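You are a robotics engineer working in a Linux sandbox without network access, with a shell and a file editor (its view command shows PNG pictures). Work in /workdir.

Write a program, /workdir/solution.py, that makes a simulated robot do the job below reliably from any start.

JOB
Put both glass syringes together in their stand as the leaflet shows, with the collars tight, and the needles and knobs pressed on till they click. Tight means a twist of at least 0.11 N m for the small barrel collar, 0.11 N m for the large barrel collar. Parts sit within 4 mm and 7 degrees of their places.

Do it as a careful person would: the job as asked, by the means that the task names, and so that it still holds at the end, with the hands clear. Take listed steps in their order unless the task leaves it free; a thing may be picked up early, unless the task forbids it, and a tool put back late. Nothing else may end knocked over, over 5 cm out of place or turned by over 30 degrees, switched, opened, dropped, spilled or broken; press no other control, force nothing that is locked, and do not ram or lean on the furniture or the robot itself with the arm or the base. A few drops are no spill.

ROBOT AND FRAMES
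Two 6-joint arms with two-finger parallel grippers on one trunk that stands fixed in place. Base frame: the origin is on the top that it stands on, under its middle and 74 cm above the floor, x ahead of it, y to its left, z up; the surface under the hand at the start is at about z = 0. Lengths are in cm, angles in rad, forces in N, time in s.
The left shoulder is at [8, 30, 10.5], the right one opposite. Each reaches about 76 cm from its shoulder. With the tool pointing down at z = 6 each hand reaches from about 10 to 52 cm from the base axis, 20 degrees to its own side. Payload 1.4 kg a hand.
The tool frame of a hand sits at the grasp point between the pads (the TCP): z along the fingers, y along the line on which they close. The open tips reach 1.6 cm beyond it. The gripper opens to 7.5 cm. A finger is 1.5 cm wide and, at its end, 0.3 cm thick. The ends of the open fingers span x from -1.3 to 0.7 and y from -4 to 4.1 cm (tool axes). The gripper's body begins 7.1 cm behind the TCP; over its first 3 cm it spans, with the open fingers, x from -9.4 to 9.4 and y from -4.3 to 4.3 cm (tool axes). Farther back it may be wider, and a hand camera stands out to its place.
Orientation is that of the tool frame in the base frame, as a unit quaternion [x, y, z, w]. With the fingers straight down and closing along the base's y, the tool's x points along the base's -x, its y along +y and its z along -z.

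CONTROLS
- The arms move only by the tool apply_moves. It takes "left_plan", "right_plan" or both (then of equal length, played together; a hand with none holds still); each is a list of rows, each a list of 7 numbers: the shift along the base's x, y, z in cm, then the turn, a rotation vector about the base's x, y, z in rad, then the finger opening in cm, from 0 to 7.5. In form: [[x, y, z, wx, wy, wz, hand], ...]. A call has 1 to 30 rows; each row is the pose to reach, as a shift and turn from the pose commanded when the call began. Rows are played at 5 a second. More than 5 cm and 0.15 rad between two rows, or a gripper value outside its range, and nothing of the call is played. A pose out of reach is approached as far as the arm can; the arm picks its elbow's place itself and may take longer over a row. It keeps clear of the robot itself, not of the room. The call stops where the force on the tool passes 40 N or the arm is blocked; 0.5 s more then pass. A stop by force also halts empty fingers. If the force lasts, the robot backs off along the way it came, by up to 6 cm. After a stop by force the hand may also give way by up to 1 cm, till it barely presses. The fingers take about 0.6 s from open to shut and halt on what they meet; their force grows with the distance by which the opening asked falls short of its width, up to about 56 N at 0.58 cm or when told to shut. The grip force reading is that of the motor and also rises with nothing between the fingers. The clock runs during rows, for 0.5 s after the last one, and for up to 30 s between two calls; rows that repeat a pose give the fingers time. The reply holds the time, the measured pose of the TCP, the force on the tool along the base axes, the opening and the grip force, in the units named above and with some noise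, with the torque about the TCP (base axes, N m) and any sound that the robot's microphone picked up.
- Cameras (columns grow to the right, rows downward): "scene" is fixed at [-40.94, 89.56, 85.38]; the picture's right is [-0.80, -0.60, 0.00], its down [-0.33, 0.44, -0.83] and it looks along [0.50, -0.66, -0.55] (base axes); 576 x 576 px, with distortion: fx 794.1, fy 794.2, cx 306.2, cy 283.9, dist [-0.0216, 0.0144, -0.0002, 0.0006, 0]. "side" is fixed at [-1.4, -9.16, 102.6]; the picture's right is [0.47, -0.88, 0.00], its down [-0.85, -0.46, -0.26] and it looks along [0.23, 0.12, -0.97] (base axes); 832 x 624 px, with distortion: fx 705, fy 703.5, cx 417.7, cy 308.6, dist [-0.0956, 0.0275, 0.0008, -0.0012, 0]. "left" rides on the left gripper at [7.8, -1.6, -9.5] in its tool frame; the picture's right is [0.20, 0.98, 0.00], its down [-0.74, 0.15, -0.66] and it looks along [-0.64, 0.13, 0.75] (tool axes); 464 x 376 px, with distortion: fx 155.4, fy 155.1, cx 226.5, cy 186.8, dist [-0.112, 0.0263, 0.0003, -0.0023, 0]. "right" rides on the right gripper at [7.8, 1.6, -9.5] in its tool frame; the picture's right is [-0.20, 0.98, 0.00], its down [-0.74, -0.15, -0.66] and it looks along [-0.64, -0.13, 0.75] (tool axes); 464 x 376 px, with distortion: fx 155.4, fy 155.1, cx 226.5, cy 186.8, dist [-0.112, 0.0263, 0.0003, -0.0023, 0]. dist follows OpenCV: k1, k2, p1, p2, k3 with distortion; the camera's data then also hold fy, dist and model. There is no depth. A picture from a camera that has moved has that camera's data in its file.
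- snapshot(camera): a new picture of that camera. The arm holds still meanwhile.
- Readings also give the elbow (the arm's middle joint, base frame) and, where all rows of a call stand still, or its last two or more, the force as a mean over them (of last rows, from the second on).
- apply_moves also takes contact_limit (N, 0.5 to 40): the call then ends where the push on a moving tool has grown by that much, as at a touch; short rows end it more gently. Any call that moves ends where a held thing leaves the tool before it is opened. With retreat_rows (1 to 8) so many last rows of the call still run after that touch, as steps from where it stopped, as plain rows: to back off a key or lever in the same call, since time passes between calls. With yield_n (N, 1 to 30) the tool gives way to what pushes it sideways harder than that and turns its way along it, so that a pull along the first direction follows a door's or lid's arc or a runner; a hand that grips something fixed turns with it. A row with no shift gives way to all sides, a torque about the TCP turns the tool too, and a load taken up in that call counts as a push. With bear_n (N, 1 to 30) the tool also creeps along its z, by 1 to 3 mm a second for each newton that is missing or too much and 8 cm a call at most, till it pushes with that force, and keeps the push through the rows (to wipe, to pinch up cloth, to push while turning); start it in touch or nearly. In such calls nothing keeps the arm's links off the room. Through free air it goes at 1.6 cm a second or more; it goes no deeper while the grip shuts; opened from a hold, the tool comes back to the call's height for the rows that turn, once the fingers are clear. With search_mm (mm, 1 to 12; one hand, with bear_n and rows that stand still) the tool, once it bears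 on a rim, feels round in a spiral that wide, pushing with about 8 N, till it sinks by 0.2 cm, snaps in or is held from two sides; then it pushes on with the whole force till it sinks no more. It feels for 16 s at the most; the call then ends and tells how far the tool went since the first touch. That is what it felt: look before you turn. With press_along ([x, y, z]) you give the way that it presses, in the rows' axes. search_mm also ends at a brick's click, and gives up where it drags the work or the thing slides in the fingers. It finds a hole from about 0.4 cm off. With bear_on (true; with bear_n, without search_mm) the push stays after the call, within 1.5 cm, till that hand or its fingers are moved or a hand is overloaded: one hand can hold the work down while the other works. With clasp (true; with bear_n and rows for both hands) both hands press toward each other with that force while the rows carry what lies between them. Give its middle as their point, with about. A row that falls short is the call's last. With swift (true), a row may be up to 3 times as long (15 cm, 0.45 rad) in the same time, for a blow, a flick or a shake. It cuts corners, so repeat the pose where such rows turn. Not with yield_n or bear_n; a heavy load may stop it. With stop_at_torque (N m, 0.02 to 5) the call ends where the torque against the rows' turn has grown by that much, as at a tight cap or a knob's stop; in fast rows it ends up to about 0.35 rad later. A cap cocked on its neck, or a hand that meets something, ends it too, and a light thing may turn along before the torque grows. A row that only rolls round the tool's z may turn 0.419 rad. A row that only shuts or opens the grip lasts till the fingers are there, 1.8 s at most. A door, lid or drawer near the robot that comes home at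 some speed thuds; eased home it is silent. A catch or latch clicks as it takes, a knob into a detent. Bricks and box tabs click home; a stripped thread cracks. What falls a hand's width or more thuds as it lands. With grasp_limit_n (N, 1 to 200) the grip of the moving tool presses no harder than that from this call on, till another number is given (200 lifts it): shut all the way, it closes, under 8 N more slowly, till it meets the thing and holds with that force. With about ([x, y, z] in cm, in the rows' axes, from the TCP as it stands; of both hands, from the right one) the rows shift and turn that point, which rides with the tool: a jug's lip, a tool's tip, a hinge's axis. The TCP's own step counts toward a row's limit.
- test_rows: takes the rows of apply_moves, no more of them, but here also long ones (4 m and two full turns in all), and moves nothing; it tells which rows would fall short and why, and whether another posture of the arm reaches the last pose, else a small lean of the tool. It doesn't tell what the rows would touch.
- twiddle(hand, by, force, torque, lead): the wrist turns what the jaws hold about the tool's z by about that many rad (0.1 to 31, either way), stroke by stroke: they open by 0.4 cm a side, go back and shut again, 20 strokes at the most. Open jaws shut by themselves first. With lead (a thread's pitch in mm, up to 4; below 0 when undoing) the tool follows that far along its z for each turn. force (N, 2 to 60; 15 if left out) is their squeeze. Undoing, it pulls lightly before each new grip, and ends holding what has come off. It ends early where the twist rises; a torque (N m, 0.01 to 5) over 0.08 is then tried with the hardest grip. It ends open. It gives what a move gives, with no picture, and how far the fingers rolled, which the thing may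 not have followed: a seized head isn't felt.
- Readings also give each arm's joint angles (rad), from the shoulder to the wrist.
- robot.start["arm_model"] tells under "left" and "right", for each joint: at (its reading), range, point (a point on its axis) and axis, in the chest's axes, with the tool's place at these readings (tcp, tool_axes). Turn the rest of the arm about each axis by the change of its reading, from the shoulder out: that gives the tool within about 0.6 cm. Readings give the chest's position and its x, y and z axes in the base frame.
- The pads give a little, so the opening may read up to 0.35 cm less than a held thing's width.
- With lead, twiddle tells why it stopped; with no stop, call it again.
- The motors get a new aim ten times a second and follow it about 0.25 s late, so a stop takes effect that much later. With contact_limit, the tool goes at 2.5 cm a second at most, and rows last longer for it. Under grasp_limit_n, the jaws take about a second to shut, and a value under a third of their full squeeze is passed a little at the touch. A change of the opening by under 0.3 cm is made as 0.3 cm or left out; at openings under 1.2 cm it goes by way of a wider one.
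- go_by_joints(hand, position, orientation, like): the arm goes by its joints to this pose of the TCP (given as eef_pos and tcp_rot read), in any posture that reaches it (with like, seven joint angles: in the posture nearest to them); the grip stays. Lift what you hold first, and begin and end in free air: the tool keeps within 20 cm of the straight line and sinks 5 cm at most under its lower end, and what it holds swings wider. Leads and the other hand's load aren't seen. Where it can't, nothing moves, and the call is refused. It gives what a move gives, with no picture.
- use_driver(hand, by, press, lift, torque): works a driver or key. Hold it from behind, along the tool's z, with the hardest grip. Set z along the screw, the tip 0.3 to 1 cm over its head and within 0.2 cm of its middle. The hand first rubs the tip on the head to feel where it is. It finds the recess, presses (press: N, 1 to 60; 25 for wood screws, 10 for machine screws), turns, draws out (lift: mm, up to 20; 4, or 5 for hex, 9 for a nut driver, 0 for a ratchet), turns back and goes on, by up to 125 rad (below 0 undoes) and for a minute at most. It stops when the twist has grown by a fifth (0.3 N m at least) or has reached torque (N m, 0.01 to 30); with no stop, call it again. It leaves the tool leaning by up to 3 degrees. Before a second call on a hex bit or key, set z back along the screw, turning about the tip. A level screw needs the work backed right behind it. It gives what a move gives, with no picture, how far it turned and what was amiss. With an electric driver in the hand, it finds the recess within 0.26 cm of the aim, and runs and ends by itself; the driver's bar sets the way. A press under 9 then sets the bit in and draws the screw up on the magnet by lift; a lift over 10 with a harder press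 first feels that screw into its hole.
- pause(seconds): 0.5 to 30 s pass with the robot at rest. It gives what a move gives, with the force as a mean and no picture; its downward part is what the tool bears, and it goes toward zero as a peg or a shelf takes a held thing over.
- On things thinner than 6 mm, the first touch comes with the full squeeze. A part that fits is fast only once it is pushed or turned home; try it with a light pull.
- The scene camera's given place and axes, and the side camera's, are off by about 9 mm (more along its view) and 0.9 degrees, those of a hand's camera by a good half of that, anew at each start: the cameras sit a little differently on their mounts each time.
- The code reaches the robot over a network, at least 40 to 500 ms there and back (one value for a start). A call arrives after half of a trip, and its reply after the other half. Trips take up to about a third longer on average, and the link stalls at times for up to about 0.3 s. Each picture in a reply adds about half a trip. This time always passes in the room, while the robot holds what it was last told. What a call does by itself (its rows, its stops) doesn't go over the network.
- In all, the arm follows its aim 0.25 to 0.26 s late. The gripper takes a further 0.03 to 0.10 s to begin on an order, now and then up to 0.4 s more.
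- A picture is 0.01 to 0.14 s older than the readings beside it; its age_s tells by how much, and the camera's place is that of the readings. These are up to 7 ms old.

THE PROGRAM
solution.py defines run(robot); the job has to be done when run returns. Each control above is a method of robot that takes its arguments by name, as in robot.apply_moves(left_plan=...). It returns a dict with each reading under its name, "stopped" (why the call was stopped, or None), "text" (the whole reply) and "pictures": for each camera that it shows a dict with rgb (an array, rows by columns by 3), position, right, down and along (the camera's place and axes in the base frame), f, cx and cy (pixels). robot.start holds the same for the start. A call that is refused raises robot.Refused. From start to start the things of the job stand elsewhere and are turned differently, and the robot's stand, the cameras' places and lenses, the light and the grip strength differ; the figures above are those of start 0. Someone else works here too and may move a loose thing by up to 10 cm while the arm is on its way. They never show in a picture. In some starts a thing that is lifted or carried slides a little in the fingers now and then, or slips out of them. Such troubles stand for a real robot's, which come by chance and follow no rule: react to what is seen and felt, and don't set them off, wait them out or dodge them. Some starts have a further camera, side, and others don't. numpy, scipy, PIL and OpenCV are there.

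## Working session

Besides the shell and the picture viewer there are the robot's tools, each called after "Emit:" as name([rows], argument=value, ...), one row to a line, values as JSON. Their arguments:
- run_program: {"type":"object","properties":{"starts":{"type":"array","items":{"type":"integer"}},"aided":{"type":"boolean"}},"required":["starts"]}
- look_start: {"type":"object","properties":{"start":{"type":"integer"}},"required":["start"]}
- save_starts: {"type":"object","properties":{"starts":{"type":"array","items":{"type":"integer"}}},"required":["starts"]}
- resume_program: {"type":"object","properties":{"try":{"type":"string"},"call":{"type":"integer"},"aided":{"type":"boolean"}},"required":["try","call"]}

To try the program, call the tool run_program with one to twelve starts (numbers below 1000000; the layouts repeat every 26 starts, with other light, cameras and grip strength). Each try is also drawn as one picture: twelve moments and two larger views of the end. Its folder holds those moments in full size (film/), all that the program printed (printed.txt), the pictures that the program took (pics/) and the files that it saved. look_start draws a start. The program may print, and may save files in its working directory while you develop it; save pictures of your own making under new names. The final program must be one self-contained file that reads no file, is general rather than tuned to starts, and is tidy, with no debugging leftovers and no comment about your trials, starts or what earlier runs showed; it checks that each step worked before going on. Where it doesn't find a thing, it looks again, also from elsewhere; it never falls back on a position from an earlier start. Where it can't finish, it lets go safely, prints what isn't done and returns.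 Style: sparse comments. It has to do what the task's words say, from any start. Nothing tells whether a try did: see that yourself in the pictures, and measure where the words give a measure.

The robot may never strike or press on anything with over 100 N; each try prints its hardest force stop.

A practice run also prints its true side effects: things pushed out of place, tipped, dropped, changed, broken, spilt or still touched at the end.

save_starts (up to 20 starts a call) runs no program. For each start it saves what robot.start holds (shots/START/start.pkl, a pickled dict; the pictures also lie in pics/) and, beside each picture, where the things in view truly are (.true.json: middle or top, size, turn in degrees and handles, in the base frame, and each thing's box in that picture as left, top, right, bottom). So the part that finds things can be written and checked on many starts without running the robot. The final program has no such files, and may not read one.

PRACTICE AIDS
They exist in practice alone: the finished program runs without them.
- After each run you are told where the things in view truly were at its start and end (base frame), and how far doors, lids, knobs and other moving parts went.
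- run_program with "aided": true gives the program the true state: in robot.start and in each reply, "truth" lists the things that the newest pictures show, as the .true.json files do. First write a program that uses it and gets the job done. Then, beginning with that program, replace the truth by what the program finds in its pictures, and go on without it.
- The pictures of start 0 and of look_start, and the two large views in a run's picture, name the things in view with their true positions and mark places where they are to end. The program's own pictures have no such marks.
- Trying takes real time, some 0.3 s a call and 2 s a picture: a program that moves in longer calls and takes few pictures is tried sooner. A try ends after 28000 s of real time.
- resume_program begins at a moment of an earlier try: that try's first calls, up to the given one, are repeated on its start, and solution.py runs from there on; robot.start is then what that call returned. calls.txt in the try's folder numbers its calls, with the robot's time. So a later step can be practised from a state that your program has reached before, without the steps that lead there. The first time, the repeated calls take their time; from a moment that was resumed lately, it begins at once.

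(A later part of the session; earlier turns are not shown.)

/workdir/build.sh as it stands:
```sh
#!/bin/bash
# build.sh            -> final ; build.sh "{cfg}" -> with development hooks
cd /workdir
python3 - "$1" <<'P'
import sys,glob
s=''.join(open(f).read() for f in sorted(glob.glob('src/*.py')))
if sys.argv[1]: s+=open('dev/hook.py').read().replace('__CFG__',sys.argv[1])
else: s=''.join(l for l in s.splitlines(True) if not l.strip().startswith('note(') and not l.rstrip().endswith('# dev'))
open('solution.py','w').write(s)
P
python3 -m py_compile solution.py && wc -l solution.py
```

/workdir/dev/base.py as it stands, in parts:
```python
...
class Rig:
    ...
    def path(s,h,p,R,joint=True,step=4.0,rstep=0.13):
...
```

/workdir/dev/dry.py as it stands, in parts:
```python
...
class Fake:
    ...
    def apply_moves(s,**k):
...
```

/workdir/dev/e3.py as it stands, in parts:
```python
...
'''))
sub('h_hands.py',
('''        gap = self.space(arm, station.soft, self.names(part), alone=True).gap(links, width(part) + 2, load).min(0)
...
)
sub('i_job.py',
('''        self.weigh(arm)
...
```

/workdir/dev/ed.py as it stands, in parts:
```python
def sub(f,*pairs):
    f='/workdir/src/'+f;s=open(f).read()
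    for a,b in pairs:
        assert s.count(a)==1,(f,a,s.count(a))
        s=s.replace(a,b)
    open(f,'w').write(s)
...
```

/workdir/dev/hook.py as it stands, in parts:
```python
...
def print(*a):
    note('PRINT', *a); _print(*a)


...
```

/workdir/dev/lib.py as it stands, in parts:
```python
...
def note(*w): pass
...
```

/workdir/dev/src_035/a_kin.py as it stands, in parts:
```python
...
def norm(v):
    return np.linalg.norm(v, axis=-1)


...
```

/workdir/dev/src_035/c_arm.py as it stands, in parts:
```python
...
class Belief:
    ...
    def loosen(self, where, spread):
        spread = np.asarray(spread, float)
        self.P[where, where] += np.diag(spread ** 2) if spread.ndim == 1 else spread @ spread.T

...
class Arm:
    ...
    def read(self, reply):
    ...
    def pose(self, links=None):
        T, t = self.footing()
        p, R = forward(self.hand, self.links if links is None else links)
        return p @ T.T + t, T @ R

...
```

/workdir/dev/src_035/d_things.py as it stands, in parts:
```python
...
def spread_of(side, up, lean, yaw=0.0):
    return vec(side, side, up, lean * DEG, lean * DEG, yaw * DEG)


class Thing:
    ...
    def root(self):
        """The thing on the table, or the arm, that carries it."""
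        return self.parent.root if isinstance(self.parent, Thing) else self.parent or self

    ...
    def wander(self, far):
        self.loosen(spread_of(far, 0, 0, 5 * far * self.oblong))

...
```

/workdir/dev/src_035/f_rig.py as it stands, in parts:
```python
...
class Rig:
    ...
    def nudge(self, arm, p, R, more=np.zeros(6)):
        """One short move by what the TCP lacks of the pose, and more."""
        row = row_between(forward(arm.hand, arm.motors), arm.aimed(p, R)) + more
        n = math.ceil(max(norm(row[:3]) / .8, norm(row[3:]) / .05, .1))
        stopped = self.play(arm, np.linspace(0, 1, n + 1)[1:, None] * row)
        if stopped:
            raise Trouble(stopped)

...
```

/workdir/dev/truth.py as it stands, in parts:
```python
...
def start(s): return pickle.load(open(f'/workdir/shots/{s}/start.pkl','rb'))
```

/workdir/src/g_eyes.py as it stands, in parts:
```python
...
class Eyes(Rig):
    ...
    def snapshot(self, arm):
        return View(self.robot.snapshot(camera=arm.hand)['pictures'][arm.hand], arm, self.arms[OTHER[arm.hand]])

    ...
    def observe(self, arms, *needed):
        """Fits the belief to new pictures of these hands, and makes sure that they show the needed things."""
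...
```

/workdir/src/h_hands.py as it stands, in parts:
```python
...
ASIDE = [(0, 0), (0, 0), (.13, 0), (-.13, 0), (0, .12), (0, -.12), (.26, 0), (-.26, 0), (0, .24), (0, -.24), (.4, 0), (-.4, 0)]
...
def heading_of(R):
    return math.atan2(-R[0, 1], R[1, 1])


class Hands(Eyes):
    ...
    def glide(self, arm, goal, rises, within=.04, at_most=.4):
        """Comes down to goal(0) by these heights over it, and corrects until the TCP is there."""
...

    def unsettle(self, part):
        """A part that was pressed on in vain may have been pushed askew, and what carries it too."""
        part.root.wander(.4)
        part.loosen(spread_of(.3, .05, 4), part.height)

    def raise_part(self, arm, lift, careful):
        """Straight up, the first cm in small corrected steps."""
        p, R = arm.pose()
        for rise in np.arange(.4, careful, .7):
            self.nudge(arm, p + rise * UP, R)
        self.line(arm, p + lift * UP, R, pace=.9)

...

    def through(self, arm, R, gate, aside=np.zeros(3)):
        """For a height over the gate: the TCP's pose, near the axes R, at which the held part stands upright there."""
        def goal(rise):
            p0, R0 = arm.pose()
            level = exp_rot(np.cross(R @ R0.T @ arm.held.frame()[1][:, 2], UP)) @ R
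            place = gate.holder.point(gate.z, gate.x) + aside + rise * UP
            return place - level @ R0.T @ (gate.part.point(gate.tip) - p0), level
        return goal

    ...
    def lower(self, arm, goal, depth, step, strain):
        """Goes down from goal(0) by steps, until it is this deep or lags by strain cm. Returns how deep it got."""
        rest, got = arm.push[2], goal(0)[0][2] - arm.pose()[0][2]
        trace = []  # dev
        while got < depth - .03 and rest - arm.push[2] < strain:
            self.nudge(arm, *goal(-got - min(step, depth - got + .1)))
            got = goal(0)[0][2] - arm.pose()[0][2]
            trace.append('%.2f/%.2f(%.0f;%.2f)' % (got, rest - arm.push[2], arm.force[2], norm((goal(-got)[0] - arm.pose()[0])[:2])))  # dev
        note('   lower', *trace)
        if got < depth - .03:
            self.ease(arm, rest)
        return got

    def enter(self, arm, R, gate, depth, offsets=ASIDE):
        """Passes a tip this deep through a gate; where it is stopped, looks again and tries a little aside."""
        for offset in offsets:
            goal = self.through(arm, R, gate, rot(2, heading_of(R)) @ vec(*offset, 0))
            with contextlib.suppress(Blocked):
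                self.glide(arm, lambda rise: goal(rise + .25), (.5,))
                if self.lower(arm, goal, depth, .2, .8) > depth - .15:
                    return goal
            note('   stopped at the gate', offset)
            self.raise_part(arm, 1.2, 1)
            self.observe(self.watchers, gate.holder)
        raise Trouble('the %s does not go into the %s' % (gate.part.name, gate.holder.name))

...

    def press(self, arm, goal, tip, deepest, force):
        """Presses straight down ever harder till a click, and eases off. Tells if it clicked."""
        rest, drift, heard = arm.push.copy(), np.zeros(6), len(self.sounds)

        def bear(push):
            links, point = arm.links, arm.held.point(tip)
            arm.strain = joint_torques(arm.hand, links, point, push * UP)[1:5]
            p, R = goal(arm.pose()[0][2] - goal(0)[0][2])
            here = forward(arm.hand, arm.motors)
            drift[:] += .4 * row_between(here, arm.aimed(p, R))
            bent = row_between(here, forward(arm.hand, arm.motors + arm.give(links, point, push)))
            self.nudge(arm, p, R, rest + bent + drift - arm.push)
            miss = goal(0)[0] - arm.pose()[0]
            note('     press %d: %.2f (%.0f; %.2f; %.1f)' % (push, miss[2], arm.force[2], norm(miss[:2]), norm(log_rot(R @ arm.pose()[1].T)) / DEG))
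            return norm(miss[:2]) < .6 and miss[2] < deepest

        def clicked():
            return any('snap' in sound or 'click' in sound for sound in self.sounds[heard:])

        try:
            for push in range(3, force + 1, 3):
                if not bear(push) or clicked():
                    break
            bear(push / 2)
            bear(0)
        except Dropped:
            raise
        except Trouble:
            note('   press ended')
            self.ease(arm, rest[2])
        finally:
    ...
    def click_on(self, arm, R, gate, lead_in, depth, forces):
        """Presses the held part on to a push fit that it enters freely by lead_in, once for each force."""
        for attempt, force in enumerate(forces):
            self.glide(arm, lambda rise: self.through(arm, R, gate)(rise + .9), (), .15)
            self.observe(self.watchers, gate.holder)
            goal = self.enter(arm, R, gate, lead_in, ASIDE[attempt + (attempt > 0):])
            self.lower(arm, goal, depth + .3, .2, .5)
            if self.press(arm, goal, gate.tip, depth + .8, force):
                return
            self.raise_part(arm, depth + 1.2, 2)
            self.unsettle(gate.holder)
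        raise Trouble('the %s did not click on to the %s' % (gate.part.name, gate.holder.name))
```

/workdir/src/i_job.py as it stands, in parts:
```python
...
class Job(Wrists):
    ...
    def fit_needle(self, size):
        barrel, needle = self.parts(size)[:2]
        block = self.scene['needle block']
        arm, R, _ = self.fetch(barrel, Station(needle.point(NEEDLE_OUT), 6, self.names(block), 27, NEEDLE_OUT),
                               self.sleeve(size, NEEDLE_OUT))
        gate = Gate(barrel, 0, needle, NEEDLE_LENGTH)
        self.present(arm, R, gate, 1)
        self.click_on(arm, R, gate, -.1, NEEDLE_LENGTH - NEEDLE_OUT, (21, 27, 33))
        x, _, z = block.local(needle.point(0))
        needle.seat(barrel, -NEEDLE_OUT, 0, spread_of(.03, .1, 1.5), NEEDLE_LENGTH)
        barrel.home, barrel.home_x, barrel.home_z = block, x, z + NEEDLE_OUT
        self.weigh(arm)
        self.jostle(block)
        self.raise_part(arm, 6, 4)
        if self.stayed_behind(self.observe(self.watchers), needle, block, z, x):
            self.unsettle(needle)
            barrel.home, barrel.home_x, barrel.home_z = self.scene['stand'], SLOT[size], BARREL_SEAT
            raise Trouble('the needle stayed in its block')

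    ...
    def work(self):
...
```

Emit:
resume_program(try="035_start100", call=167, aided=true)

```text
start 100: the program ran to its end; ended at 758 s after 530 calls; force stops 0; side effects: sy barrel small is still touched; picture: runs/050_start100/film.png
truly, at the start (base frame, cm): syringe stand middle [42.1, 16.7, 5.9], turned 75.0 degrees; small syringe barrel middle [42.8, 49.8, 4.1], turned -103.0 degrees; small syringe plunger middle [36.8, -0.9, 5.2], turned -78.0 degrees; large syringe barrel middle [40.7, 40.1, 4.7], turned -103.0 degrees; large syringe plunger middle [38.9, -10.7, 5.8], turned -78.0 degrees; capped syringe needle middle [23.1, 42.1, 3.8], turned -84.0 degrees; small barrel collar middle [23.6, 10.6, 0.7], turned -73.0 degrees; thumb knob middle [55.4, -5.5, 0.8], turned -63.0 degrees; capped syringe needle middle [23.7, 36.2, 3.8], turned -84.0 degrees; large barrel collar middle [18.2, -0.3, 0.7], turned -101.0 degrees; thumb knob middle [17.0, -16.8, 0.8], turned 52.0 degrees; barrel block middle [41.8, 45.0, 1.7], turned -103.0 degrees; needle block middle [23.4, 39.2, 2.2], turned -84.0 degrees; leaflet middle [62.0, 23.4, 13.3], turned -92.0 degrees; plunger block middle [37.8, -5.8, 0.8], turned -78.0 degrees
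truly, at the end (base frame, cm): syringe stand middle [42.1, 16.7, 5.9], turned 75.0 degrees; small syringe barrel middle [22.8, 42.0, 11.3], turned -127.0 degrees; small syringe plunger middle [36.8, -0.9, 5.2], turned -78.0 degrees; large syringe barrel middle [43.4, 21.6, 12.9], turned -132.0 degrees; large syringe plunger middle [38.9, -10.7, 5.8], turned -78.0 degrees; capped syringe needle middle [23.4, 42.4, 3.9], turned -129.0 degrees; small barrel collar middle [23.6, 10.6, 0.7], turned -73.0 degrees; thumb knob middle [55.4, -5.5, 0.8], turned -63.0 degrees; capped syringe needle middle [23.7, 36.2, 3.8], turned -84.0 degrees; large barrel collar middle [18.2, -0.3, 0.7], turned -101.0 degrees; thumb knob middle [17.0, -16.8, 0.8], turned 52.0 degrees; needle block middle [23.3, 39.2, 2.2], turned -84.0 degrees; barrel block middle [41.7, 44.9, 1.7], turned -103.0 degrees; leaflet middle [62.0, 23.4, 13.3], turned -92.0 degrees; plunger block middle [37.8, -5.8, 0.8], turned -78.0 degrees
0:+0.04,+0.03 z12.53 ([23.1, 42.2, 3.7], 176) | 1:+0.09,+0.24 z12.70 ([23.1, 42.3, 3.7], 178) | 2:-0.09,+0.22 z12.52 ([23.1, 42.3, 3.7], 176) | 3:+0.01,-0.02 z12.52 ([23.1, 42.2, 3.7], 177) | 4:+0.19,+0.07 z12.68 ([23.1, 42.3, 3.7], 178) | 5:+0.05,-0.25 z12.70 ([23.1, 42.2, 3.7], 177) | 6:+0.21,+0.05 z12.66 ([23.1, 42.3, 3.7], 176) | 7:+0.00,+0.11 z12.59 ([23.1, 42.3, 3.7], 176) | 8:+0.04,+0.05 z12.51 ([23.1, 42.2, 3.7], 176) | 9:-0.04,-0.01 z12.51 ([23.1, 42.3, 3.7], 178) | 10:-0.06,+0.00 z12.54 ([23.1, 42.3, 3.7], 177) | 11:+0.18,-0.05 z12.71 ([23.1, 42.3, 3.7], 178) | 12:+0.07,+0.30 z12.71 ([23.1, 42.3, 3.7], 176) | 13:+0.26,+0.16 z12.67 ([23.1, 42.3, 3.7], 176) | 14:+0.12,-0.05 z12.71 ([23.1, 42.3, 3.7], 176) | 15:-0.09,+0.24 z12.52 ([23.1, 42.3, 3.7], 176) | 16:+0.07,-0.06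 z12.70 ([23.1, 42.2, 3.7], 177) | 17:+0.07,+0.09 z12.52 ([23.1, 42.2, 3.7], 176) | 18:+0.15,+0.21 z12.67 ([23.1, 42.3, 3.7], 176) | 19:-0.11,+0.07 z12.55 ([23.1, 42.3, 3.7], 178) | 20:+0.03,-0.13 z12.69 | 21:+0.15,+0.13 z12.66 ([23.1, 42.3, 3.7], 176) | 22:+0.13,-0.08 z12.68 ([23.1, 42.3, 3.7], 176) | 23:+0.24,+0.09 z12.71 ([23.1, 42.3, 3.7], 177) | 24:+0.07,+0.11 z12.65 ([23.1, 42.2, 3.7], 177) | 25:-0.05,+0.11 z12.52 ([23.1, 42.2, 3.7], 176) | 26:+0.17,+0.20 z12.70 ([23.1, 42.3, 3.7], 178) | 27:-0.04,+0.14 z12.44 ([23.1, 42.3, 3.7], 176) | 28:-0.04,-0.16 z12.55 ([23.1, 42.2, 3.7], 177) | 29:+0.21,+0.22 z12.71 ([23.1, 42.3, 3.7], 178) | 30:+0.24,+0.04 z12.68 ([23.1, 42.3, 3.7], 176) | 31:-0.04,-0.16 z12.70 ([23.1, 42.3, 3.7], 176) | 32:+0.07,+0.09 z12.45 ([23.1, 42.3, 3.7], 175) | 33:+0.24,-0.07 z12.68 ([23.1, 42.3, 3.7], 177) | 34:-0.02,+0.14 z12.53 ([23.1, 42.3, 3.7], 176) | 35:+0.24,+0.26 z12.70 ([23.1, 42.3, 3.7], 178) | 36:-0.08,+0.00 z12.50 ([23.1, 42.3, 3.7], 177) | 37:+0.26,-0.06 z12.69 ([23.1, 42.3, 3.7], 176) | 38:+0.13,-0.10 z12.70 ([23.1, 42.3, 3.7], 176) | 39:+0.13,+0.22 z12.66 ([23.1, 42.3, 3.7], 176) | 40:+0.19,+0.21 z12.66 ([23.1, 42.3, 3.7], 176) | 41:+0.21,-0.07 z12.69 ([23.1, 42.3, 3.7], 177) | 42:+0.15,-0.11 z12.69 ([23.1, 42.3, 3.7], 177) | 43:+0.25,-0.09 z12.70 ([23.1, 42.3, 3.7], 177) | 44:+0.21,-0.07 z12.70 ([23.1, 42.3, 3.7], 176) | 45:+0.02,-0.06 z12.49 ([23.1, 42.2, 3.7], 176) | 46:+0.19,-0.10 z12.71 | 47:+0.09,-0.16 z12.70 ([23.1, 42.3, 3.7], 177) | 48:-0.03,+0.00 z12.70 ([23.1, 42.3, 3.7], 176) | 49:-0.09,+0.08 z12.65 ([23.5, 42.4, 3.8], 175) | lifted ([23.5, 42.4, 3.9], 175) None
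```

```bash
cd /workdir && cat > solution.py <<'P'
import numpy as np


def run(robot):
    rng = np.random.default_rng(2)
    pos = np.array(robot.start['left_eef_pos'])
    out = []

    def move(d):
        nonlocal pos
        r = robot.apply_moves(left_plan=[[*map(float, d), 0, 0, 0, 0]])
        pos = np.array(r['left_eef_pos'])
        return r

    def needle():
        T = [t for t in robot.snapshot(camera='left').get('truth', []) if 'syringe needle' in t['name'] and t['centre'][1] > 39]
        return (T[0]['centre'], T[0]['tilt']) if T else None

    home, lag = np.array([22.70, 42.47]), 0
    for _ in range(8):
        z = pos[2]
        move(np.r_[home - pos[:2], -.2])
        lag += .2 - (z - pos[2])
        if lag > .55:
            break
    for step in range(300):
        amp = .12 if step < 100 else .2 if step < 200 else .3
        r = move(np.r_[home + rng.uniform(-amp, amp, 2) - pos[:2], 0])
        if step % 10 == 9 or r.get('heard'):
            n = needle()
            out.append('%d:%+.2f,%+.2f z%.2f %s %s' % (step, *(pos[:2] - home), pos[2], n, r.get('heard') or ''))
            if r.get('heard') or not n or n[1] < 174 or n[0][2] > 3.85:
                break
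    move([0, 0, lag + .8])
    print(' | '.join(out[::4] + out[-3:]), 'lifted', needle())
P
```

```text
(no output)
```

Emit:
resume_program(try="035_start100", call=167, aided=true)

```text
start 100: the program ran to its end; ended at 582 s after 337 calls; force stops 0; side effects: sy barrel small is still touched; picture: runs/051_start100/film.png
truly, at the start (base frame, cm): syringe stand middle [42.1, 16.7, 5.9], turned 75.0 degrees; small syringe barrel middle [42.8, 49.8, 4.1], turned -103.0 degrees; small syringe plunger middle [36.8, -0.9, 5.2], turned -78.0 degrees; large syringe barrel middle [40.7, 40.1, 4.7], turned -103.0 degrees; large syringe plunger middle [38.9, -10.7, 5.8], turned -78.0 degrees; capped syringe needle middle [23.1, 42.1, 3.8], turned -84.0 degrees; small barrel collar middle [23.6, 10.6, 0.7], turned -73.0 degrees; thumb knob middle [55.4, -5.5, 0.8], turned -63.0 degrees; capped syringe needle middle [23.7, 36.2, 3.8], turned -84.0 degrees; large barrel collar middle [18.2, -0.3, 0.7], turned -101.0 degrees; thumb knob middle [17.0, -16.8, 0.8], turned 52.0 degrees; barrel block middle [41.8, 45.0, 1.7], turned -103.0 degrees; needle block middle [23.4, 39.2, 2.2], turned -84.0 degrees; leaflet middle [62.0, 23.4, 13.3], turned -92.0 degrees; plunger block middle [37.8, -5.8, 0.8], turned -78.0 degrees
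truly, at the end (base frame, cm): syringe stand middle [42.1, 16.7, 5.9], turned 75.0 degrees; small syringe barrel middle [22.7, 42.1, 11.1], turned -127.0 degrees; small syringe plunger middle [36.8, -0.9, 5.2], turned -78.0 degrees; large syringe barrel middle [43.4, 21.6, 12.9], turned -132.0 degrees; large syringe plunger middle [38.9, -10.7, 5.8], turned -78.0 degrees; capped syringe needle middle [23.2, 42.2, 3.8], turned -88.0 degrees; small barrel collar middle [23.6, 10.6, 0.7], turned -73.0 degrees; thumb knob middle [55.4, -5.5, 0.8], turned -63.0 degrees; capped syringe needle middle [23.7, 36.2, 3.8], turned -85.0 degrees; large barrel collar middle [18.2, -0.3, 0.7], turned -101.0 degrees; thumb knob middle [17.0, -16.8, 0.8], turned 52.0 degrees; needle block middle [23.4, 39.2, 2.2], turned -85.0 degrees; barrel block middle [41.7, 44.9, 1.7], turned -103.0 degrees; leaflet middle [62.0, 23.4, 13.3], turned -92.0 degrees; plunger block middle [37.8, -5.8, 0.8], turned -78.0 degrees
9:+0.05,-0.06 z12.45 ([23.1, 42.2, 3.7], 176)  | 49:-0.03,-0.08 z12.46 ([23.1, 42.2, 3.7], 177)  | 89:+0.00,+0.08 z12.43 ([23.1, 42.2, 3.7], 176)  | 129:-0.13,+0.03 z12.46 ([23.1, 42.2, 3.7], 177)  | 169:-0.09,+0.11 z12.44 ([23.2, 42.2, 3.7], 177)  | 209:-0.02,-0.04 z12.45 ([23.2, 42.2, 3.7], 177)  | 249:-0.16,+0.04 z12.47 ([23.2, 42.2, 3.7], 177)  | 289:+0.21,-0.08 z12.45 ([23.2, 42.2, 3.7], 176)  | 279:-0.11,-0.12 z12.50 ([23.2, 42.2, 3.7], 178)  | 289:+0.21,-0.08 z12.45 ([23.2, 42.2, 3.7], 176)  | 299:-0.04,+0.07 z12.46 ([23.2, 42.3, 3.7], 177)  lifted ([23.2, 42.2, 3.8], 179)
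```

```bash
cd /workdir && cat > dev/touch.py <<'P'
import numpy as np
MODE = __MODE__


def run(robot):
    rng = np.random.default_rng(MODE['seed'])
    pos = np.array(robot.start['left_eef_pos'])
    out, zs = [], []

    def move(d, rows=1):
        nonlocal pos
        r = robot.apply_moves(left_plan=[[*map(float, np.array(d) * (i + 1) / rows), 0, 0, 0, 0] for i in range(rows)])
        pos = np.array(r['left_eef_pos'])
        return r

    def needle():
        T = [t for t in robot.snapshot(camera='left').get('truth', []) if 'syringe needle' in t['name'] and t['centre'][1] > 39]
        return (np.array(T[0]['centre']), T[0]['tilt']) if T else None

    home = np.array([22.70, 42.47])
    move([0, 0, .4])
    bias = np.zeros(2)
    for cycle in range(MODE['n']):
        aim = home + rng.uniform(-MODE['amp'], MODE['amp'], 2)
        move(np.r_[aim - pos[:2], 13.0 - pos[2]])
        top = pos.copy()
        drop = pos[2] - 12.55 + MODE['lag']
        r = move(np.r_[aim - pos[:2] - bias, -drop], MODE['rows'])
        bias += .1 * (pos[:2] - aim)
        out.append('%d:%+.2f,%+.2f>%+.2f,%+.2f z%.2f' % (cycle, *(top[:2] - home), *(pos[:2] - home), pos[2]))
        zs.append(pos[2])
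        move(np.r_[bias, drop + .05])
        if cycle % 4 == 3 or r.get('heard'):
            n = needle()
            if r.get('heard') or not n or n[1] < 177:
                out.append('BAD %s %s' % (n, r.get('heard')))
                break
            home = np.array([22.70, 42.47]) + 0 * n[0][:2]
    zs = np.array(zs)
    print(MODE, 'cycles', len(zs), 'in bore', (zs < 12.6).sum(), 'rim', (zs >= 12.6).sum(), ' | '.join(out[-6:]), n)
P
sed "s/__MODE__/dict(seed=1,n=300,amp=.15,lag=.45,rows=1)/" dev/touch.py > solution.py
```

```text
(no output)
```

Emit:
resume_program(try="035_start100", call=167, aided=true)

```text
start 100: the program ran to its end; ended at 1177 s after 976 calls; force stops 0; side effects: sy barrel small is still touched; picture: runs/052_start100/film.png
truly, at the start (base frame, cm): syringe stand middle [42.1, 16.7, 5.9], turned 75.0 degrees; small syringe barrel middle [42.8, 49.8, 4.1], turned -103.0 degrees; small syringe plunger middle [36.8, -0.9, 5.2], turned -78.0 degrees; large syringe barrel middle [40.7, 40.1, 4.7], turned -103.0 degrees; large syringe plunger middle [38.9, -10.7, 5.8], turned -78.0 degrees; capped syringe needle middle [23.1, 42.1, 3.8], turned -84.0 degrees; small barrel collar middle [23.6, 10.6, 0.7], turned -73.0 degrees; thumb knob middle [55.4, -5.5, 0.8], turned -63.0 degrees; capped syringe needle middle [23.7, 36.2, 3.8], turned -84.0 degrees; large barrel collar middle [18.2, -0.3, 0.7], turned -101.0 degrees; thumb knob middle [17.0, -16.8, 0.8], turned 52.0 degrees; barrel block middle [41.8, 45.0, 1.7], turned -103.0 degrees; needle block middle [23.4, 39.2, 2.2], turned -84.0 degrees; leaflet middle [62.0, 23.4, 13.3], turned -92.0 degrees; plunger block middle [37.8, -5.8, 0.8],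 turned -78.0 degrees
truly, at the end (base frame, cm): syringe stand middle [42.1, 16.7, 5.9], turned 75.0 degrees; small syringe barrel middle [23.0, 42.2, 10.8], turned -127.0 degrees; small syringe plunger middle [36.8, -0.9, 5.2], turned -78.0 degrees; large syringe barrel middle [43.4, 21.6, 12.9], turned -132.0 degrees; large syringe plunger middle [38.9, -10.7, 5.8], turned -78.0 degrees; capped syringe needle middle [23.3, 42.3, 3.8], turned 51.0 degrees; small barrel collar middle [23.6, 10.6, 0.7], turned -73.0 degrees; thumb knob middle [55.4, -5.5, 0.8], turned -63.0 degrees; capped syringe needle middle [23.7, 36.3, 3.8], turned -85.0 degrees; large barrel collar middle [18.2, -0.3, 0.7], turned -101.0 degrees; thumb knob middle [17.0, -16.8, 0.8], turned 52.0 degrees; needle block middle [23.5, 39.2, 2.2], turned -85.0 degrees; barrel block middle [41.7, 44.9, 1.7], turned -103.0 degrees; leaflet middle [62.0, 23.4, 13.3], turned -92.0 degrees; plunger block middle [37.8, -5.8, 0.8], turned -78.0 degrees
{'seed': 1, 'n': 300, 'amp': 0.15, 'lag': 0.45, 'rows': 1} cycles 300 in bore 105 rim 195 294:+0.10,-0.01>+0.14,-0.04 z12.60 | 295:+0.13,-0.01>+0.18,-0.03 z12.58 | 296:+0.09,-0.09>+0.01,-0.13 z12.58 | 297:+0.06,-0.08>+0.04,-0.05 z12.59 | 298:+0.06,-0.08>+0.04,-0.02 z12.62 | 299:+0.06,+0.00>-0.04,-0.03 z12.57 (array([23.3, 42.3,  3.8]), 179)
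```

```bash
cd /workdir && python3 - <<'P'
s=open('dev/touch.py').read()
s=s.replace("""        r = move(np.r_[aim - pos[:2] - bias, -drop], MODE['rows'])
        bias += .1 * (pos[:2] - aim)
""","""        trace = []
        if MODE['rows']:
            r = move(np.r_[aim - pos[:2] - bias, -drop], MODE['rows'])
            bias += .1 * (pos[:2] - aim)
        else:
            drop = 0
            while drop - (top[2] - pos[2]) < MODE['lag'] + .1 and drop < 1.5:
                r = move(np.r_[aim - pos[:2], -.2])
                drop += .2
                trace.append('%+.2f,%+.2f,%.2f' % (*(pos[:2] - home), pos[2]))
""").replace("""*(pos[:2] - home), pos[2]))
        zs""","""*(pos[:2] - home), pos[2]) + str(trace))
        zs""")
open('dev/touch.py','w').write(s)
P
sed "s/__MODE__/dict(seed=3,n=300,amp=.15,lag=.45,rows=0)/" dev/touch.py > solution.py
```

```text
(no output)
```

Emit:
resume_program(try="035_start100", call=167, aided=true)

```text
start 100: the program ran to its end; ended at 491 s after 229 calls; force stops 0; side effects: sy barrel small is still touched; picture: runs/053_start100/film.png
truly, at the start (base frame, cm): syringe stand middle [42.1, 16.7, 5.9], turned 75.0 degrees; small syringe barrel middle [42.8, 49.8, 4.1], turned -103.0 degrees; small syringe plunger middle [36.8, -0.9, 5.2], turned -78.0 degrees; large syringe barrel middle [40.7, 40.1, 4.7], turned -103.0 degrees; large syringe plunger middle [38.9, -10.7, 5.8], turned -78.0 degrees; capped syringe needle middle [23.1, 42.1, 3.8], turned -84.0 degrees; small barrel collar middle [23.6, 10.6, 0.7], turned -73.0 degrees; thumb knob middle [55.4, -5.5, 0.8], turned -63.0 degrees; capped syringe needle middle [23.7, 36.2, 3.8], turned -84.0 degrees; large barrel collar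 middle [18.2, -0.3, 0.7], turned -101.0 degrees; thumb knob middle [17.0, -16.8, 0.8], turned 52.0 degrees; barrel block middle [41.8, 45.0, 1.7], turned -103.0 degrees; needle block middle [23.4, 39.2, 2.2], turned -84.0 degrees; leaflet middle [62.0, 23.4, 13.3], turned -92.0 degrees; plunger block middle [37.8, -5.8, 0.8], turned -78.0 degrees
truly, at the end (base frame, cm): syringe stand middle [42.1, 16.7, 5.9], turned 75.0 degrees; small syringe barrel middle [23.1, 42.2, 10.9], turned -126.0 degrees; small syringe plunger middle [36.8, -0.9, 5.2], turned -78.0 degrees; large syringe barrel middle [43.4, 21.6, 12.9], turned -132.0 degrees; large syringe plunger middle [38.9, -10.7, 5.8], turned -78.0 degrees; capped syringe needle middle [22.8, 42.2, 4.1], turned 93.0 degrees; small barrel collar middle [23.6, 10.6, 0.7], turned -73.0 degrees; thumb knob middle [55.4, -5.5, 0.8], turned -63.0 degrees; capped syringe needle middle [23.6, 36.3, 3.8], turned -83.0 degrees; large barrel collar middle [18.2, -0.3, 0.7], turned -101.0 degrees; thumb knob middle [17.0, -16.8, 0.8], turned 52.0 degrees; needle block middle [23.3, 39.3, 2.2], turned -83.0 degrees; barrel block middle [41.7, 44.9, 1.7], turned -103.0 degrees; leaflet middle [62.0, 23.4, 13.3], turned -92.0 degrees; plunger block middle [37.8, -5.8, 0.8], turned -78.0 degrees
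{'seed': 3, 'n': 300, 'amp': 0.15, 'lag': 0.45, 'rows': 0} cycles 32 in bore 7 rim 25 27:+0.05,-0.09>+0.21,-0.05 z12.73['+0.09,+0.01,12.93', '+0.25,-0.06,12.84', '+0.28,-0.01,12.74', '+0.21,-0.05,12.73'] | 28:-0.12,+0.00>+0.14,+0.07 z12.70['+0.11,+0.09,13.00', '+0.09,+0.04,12.74', '+0.14,+0.04,12.73', '+0.14,+0.07,12.70'] | 29:-0.05,-0.06>+0.14,-0.02 z12.71['+0.08,-0.07,13.02', '+0.03,-0.14,12.81', '+0.11,-0.02,12.79', '+0.14,+0.03,12.75', '+0.14,-0.02,12.71'] | 30:-0.15,+0.03>+0.01,+0.19 z12.82['-0.07,+0.08,13.00', '-0.02,+0.13,12.92', '+0.06,+0.12,12.85', '+0.01,+0.19,12.82'] | 31:-0.04,+0.04>+0.21,+0.10 z12.85['+0.24,+0.19,13.09', '+0.23,+0.10,13.00', '+0.20,+0.15,12.93', '+0.21,+0.10,12.85'] | BAD (array([22.8, 42.2,  4.1]), 169) None (array([22.8, 42.2,  4.1]), 169)
```

```bash
cd /workdir && python3 - <<'P'
s=open('dev/touch.py').read()
s=s.replace("""            bias += .1 * (pos[:2] - aim)
        else:""","""            bias += .1 * (pos[:2] - aim)
            for _ in range(MODE.get('jiggle', 0)):
                trace.append('%+.2f,%+.2f,%.2f' % (*(pos[:2] - home), pos[2]))
                r = move(np.r_[home + rng.uniform(-.12, .12, 2) - pos[:2], 0])
        else:""").replace("""        top = pos.copy()
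""","""        if MODE.get('dwell'):
            move(np.r_[aim - pos[:2], 13.08 - pos[2]], 8)
        top = pos.copy()
""").replace("13.0 - pos[2]])","13.1 - pos[2]])")
open('dev/touch.py','w').write(s)
P
sed "s/__MODE__/dict(seed=4,n=300,amp=.15,lag=.45,rows=1,jiggle=3,dwell=1)/" dev/touch.py > solution.py
```

```text
(no output)
```

Emit:
resume_program(try="035_start100", call=167, aided=true)

```text
start 100: the program ran to its end; ended at 2761 s after 2176 calls; force stops 0; side effects: sy barrel small is still touched; picture: runs/054_start100/film.png
truly, at the start (base frame, cm): syringe stand middle [42.1, 16.7, 5.9], turned 75.0 degrees; small syringe barrel middle [42.8, 49.8, 4.1], turned -103.0 degrees; small syringe plunger middle [36.8, -0.9, 5.2], turned -78.0 degrees; large syringe barrel middle [40.7, 40.1, 4.7], turned -103.0 degrees; large syringe plunger middle [38.9, -10.7, 5.8], turned -78.0 degrees; capped syringe needle middle [23.1, 42.1, 3.8], turned -84.0 degrees; small barrel collar middle [23.6, 10.6, 0.7], turned -73.0 degrees; thumb knob middle [55.4, -5.5, 0.8], turned -63.0 degrees; capped syringe needle middle [23.7, 36.2, 3.8], turned -84.0 degrees; large barrel collar middle [18.2, -0.3, 0.7], turned -101.0 degrees; thumb knob middle [17.0, -16.8, 0.8], turned 52.0 degrees; barrel block middle [41.8, 45.0, 1.7], turned -103.0 degrees; needle block middle [23.4, 39.2, 2.2], turned -84.0 degrees; leaflet middle [62.0, 23.4, 13.3], turned -92.0 degrees; plunger block middle [37.8, -5.8, 0.8], turned -78.0 degrees
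truly, at the end (base frame, cm): syringe stand middle [42.1, 16.7, 5.9], turned 75.0 degrees; small syringe barrel middle [23.0, 42.4, 10.8], turned -127.0 degrees; small syringe plunger middle [36.8, -0.9, 5.2], turned -78.0 degrees; large syringe barrel middle [43.4, 21.6, 12.9], turned -132.0 degrees; large syringe plunger middle [38.9, -10.7, 5.8], turned -78.0 degrees; capped syringe needle middle [23.9, 42.7, 3.8], turned -158.0 degrees; small barrel collar middle [23.6, 10.6, 0.7], turned -73.0 degrees; thumb knob middle [55.4, -5.5, 0.8], turned -63.0 degrees; capped syringe needle middle [23.8, 36.6, 3.8], turned -90.0 degrees; large barrel collar middle [18.2, -0.3, 0.7], turned -101.0 degrees; thumb knob middle [17.0, -16.8, 0.8], turned 52.0 degrees; needle block middle [23.8, 39.6, 2.2], turned -90.0 degrees; barrel block middle [41.7, 44.9, 1.7], turned -103.0 degrees; leaflet middle [62.0, 23.4, 13.3], turned -92.0 degrees; plunger block middle [37.8, -5.8, 0.8], turned -78.0 degrees
{'seed': 4, 'n': 300, 'amp': 0.15, 'lag': 0.45, 'rows': 1, 'jiggle': 3, 'dwell': 1} cycles 300 in bore 139 rim 161 294:+0.12,+0.20>+0.04,+0.06 z12.13['-0.02,+0.13,12.16', '-0.02,+0.09,12.16', '-0.01,+0.02,12.15'] | 295:+0.04,-0.11>-0.01,+0.03 z12.00['-0.12,-0.14,12.10', '-0.15,-0.01,12.10', '-0.12,-0.06,12.10'] | 296:-0.06,+0.10>+0.03,+0.03 z12.20['-0.12,+0.09,12.19', '-0.03,+0.02,12.15', '-0.06,+0.06,12.16'] | 297:+0.03,-0.01>-0.08,-0.05 z12.07['-0.14,-0.17,12.05', '-0.16,-0.03,12.09', '-0.16,-0.04,12.08'] | 298:-0.01,-0.04>+0.02,-0.04 z12.16['-0.01,-0.06,12.16', '-0.07,+0.03,12.16', '+0.04,-0.08,12.16'] | 299:-0.05,-0.13>-0.09,+0.07 z12.05['-0.13,-0.25,12.19', '-0.02,-0.07,12.07', '-0.01,-0.08,12.07'] (array([23.9, 42.7,  3.8]), 179)
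```

```bash
cd /workdir && python3 - <<'P'
import sys; sys.path.insert(0,'dev')
from ed import sub
sub('i_job.py',
('''            self.unsettle(needle)
''',''),
('self.click_on(arm, R, gate, -.1, NEEDLE_LENGTH','self.click_on(arm, R, gate, 0, NEEDLE_LENGTH'))
sub('h_hands.py',
('''    def unsettle(self, part):
        """A part that was pressed on in vain may have been pushed askew, and what carries it too."""
        part.root.wander(.4)
        part.loosen(spread_of(.3, .05, 4), part.height)

''',''),
('''            self.unsettle(gate.holder)
''',''),
('''    def through(self, arm, R, gate, aside=np.zeros(3)):
        """For a height over the gate: the TCP's pose, near the axes R, at which the held part stands upright there."""
''','''    def through(self, arm, R, gate, offset=(0, 0)):
        """For a height over the gate: the TCP's pose, near the axes R, at which the held part stands upright there."""
        aside = rot(2, heading_of(R)) @ vec(*offset, 0)

'''),
('goal = self.through(arm, R, gate, rot(2, heading_of(R)) @ vec(*offset, 0))','goal = self.through(arm, R, gate, offset)'),
('''    def press(self, arm, goal, tip, deepest, force):
        """Presses straight down ever harder till a click, and eases off. Tells if it clicked."""
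        rest, drift, heard = arm.push.copy(), np.zeros(6), len(self.sounds)
''','''    def press(self, arm, goal, tip, deepest, force, stroke):
        """Goes down by the stroke, presses ever harder till a click, and eases off. Tells if it clicked."""
        rest, drift, heard = arm.push.copy(), np.zeros(6), len(self.sounds)
'''),
('''        try:
            for push in range(3, force + 1, 3):
''','''        try:
            if stroke:
                self.nudge(arm, *goal(arm.pose()[0][2] - goal(0)[0][2] - stroke))
                note('     stroke %.2f (%.2f)' % ((goal(0)[0] - arm.pose()[0])[2], norm((goal(0)[0] - arm.pose()[0])[:2])))
            for push in range(3, force + 1, 3):
'''),
('''        """Presses the held part on to a push fit that it enters freely by lead_in, once for each force."""
''','''        """Presses the held part on to a push fit that it enters freely by lead_in, once for each force.
        A fit with no lead-in is met in one stroke, so that the part does not graze its rim."""
'''),
('''            goal = self.enter(arm, R, gate, lead_in, ASIDE[attempt + (attempt > 0):])
            self.lower(arm, goal, depth + .3, .2, .5)
            if self.press(arm, goal, gate.tip, depth + .8, force):
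''','''            offsets = ASIDE[attempt + (attempt > 0):]
            if lead_in:
                goal = self.enter(arm, R, gate, lead_in, offsets)
                self.lower(arm, goal, depth + .3, .2, .5)
            else:
                goal = self.through(arm, R, gate, offsets[0])
                self.glide(arm, lambda rise: goal(rise + .45), (.2,))
            if self.press(arm, goal, gate.tip, depth + .8, force, 0 if lead_in else 1):
'''))
P
grep -n "through(" src/*.py
cat > dev/do100.py <<'P'
def cycles(self, arm, R, gate, lead_in, depth, forces):
    out = {'old': [], 'new': []}
    for n in range(40):
        mode = ('old', 'new')[n % 2]
        self.glide(arm, lambda rise: self.through(arm, R, gate)(rise + .9), (), .15)
        self.observe(self.watchers, gate.holder)
        if mode == 'old':
            goal = self.enter(arm, R, gate, -.1)
            self.lower(arm, goal, depth + .3, .2, .5)
        else:
            goal = self.through(arm, R, gate)
            self.glide(arm, lambda rise: goal(rise + .45), (.2,))
        note(mode)
        if self.press(arm, goal, gate.tip, depth + .8, 6, mode == 'new'): break
        self.raise_part(arm, depth + 1.2, 1)
    raise SystemExit
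Hands.click_on = cycles
job.work()
P
./build.sh "dict(guard=4000, resume='/workdir/runs/036_start100/ck0139.pkl', max_calls=1500, do='exec(open(\"/workdir/dev/do100.py\").read(), dict(globals(), job=job))')"
```

```text
src/h_hands.py:207:    def through(self, arm, R, gate, offset=(0, 0)):
src/h_hands.py:220:        other, goal = self.arms[OTHER[arm.hand]], self.through(arm, R, gate)
src/h_hands.py:249:            goal = self.through(arm, R, gate, offset)
src/h_hands.py:309:        goal = self.through(arm, R, Gate(part, 0, Spot(spot.foot), 0))
src/h_hands.py:358:            self.glide(arm, lambda rise: self.through(arm, R, gate)(rise + .9), (), .15)
src/h_hands.py:365:                goal = self.through(arm, R, gate, offsets[0])
2316 solution.py
```

Emit:
resume_program(try="036_start100", call=139, aided=true)

```text
start 100: the program ran to its end; ended at 935 s after 688 calls; force stops 0; side effects: sy barrel small is still touched; picture: runs/055_start100/film.png
truly, at the start (base frame, cm): syringe stand middle [42.1, 16.7, 5.9], turned 75.0 degrees; small syringe barrel middle [42.8, 49.8, 4.1], turned -103.0 degrees; small syringe plunger middle [36.8, -0.9, 5.2], turned -78.0 degrees; large syringe barrel middle [40.7, 40.1, 4.7], turned -103.0 degrees; large syringe plunger middle [38.9, -10.7, 5.8], turned -78.0 degrees; capped syringe needle middle [23.1, 42.1, 3.8], turned -84.0 degrees; small barrel collar middle [23.6, 10.6, 0.7], turned -73.0 degrees; thumb knob middle [55.4, -5.5, 0.8], turned -63.0 degrees; capped syringe needle middle [23.7, 36.2, 3.8], turned -84.0 degrees; large barrel collar middle [18.2, -0.3, 0.7], turned -101.0 degrees; thumb knob middle [17.0, -16.8, 0.8], turned 52.0 degrees; barrel block middle [41.8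, 45.0, 1.7], turned -103.0 degrees; needle block middle [23.4, 39.2, 2.2], turned -84.0 degrees; leaflet middle [62.0, 23.4, 13.3], turned -92.0 degrees; plunger block middle [37.8, -5.8, 0.8], turned -78.0 degrees
truly, at the end (base frame, cm): syringe stand middle [42.1, 16.7, 5.9], turned 75.0 degrees; small syringe barrel middle [22.9, 42.1, 12.1], turned -127.0 degrees; small syringe plunger middle [36.8, -0.9, 5.2], turned -78.0 degrees; large syringe barrel middle [43.4, 21.6, 12.9], turned -132.0 degrees; large syringe plunger middle [38.9, -10.7, 5.8], turned -78.0 degrees; capped syringe needle middle [23.1, 42.2, 5.6], turned -82.0 degrees; small barrel collar middle [23.6, 10.6, 0.7], turned -73.0 degrees; thumb knob middle [55.4, -5.5, 0.8], turned -63.0 degrees; capped syringe needle middle [23.7, 36.2, 3.8], turned -84.0 degrees; large barrel collar middle [18.2, -0.3, 0.7], turned -101.0 degrees; thumb knob middle [17.0, -16.8, 0.8], turned 52.0 degrees; needle block middle [23.4, 39.2, 2.2], turned -84.0 degrees; barrel block middle [41.7, 44.9, 1.7], turned -103.0 degrees; leaflet middle [62.0, 23.4, 13.3], turned -92.0 degrees
done 0 [] calls 827 real 950
```

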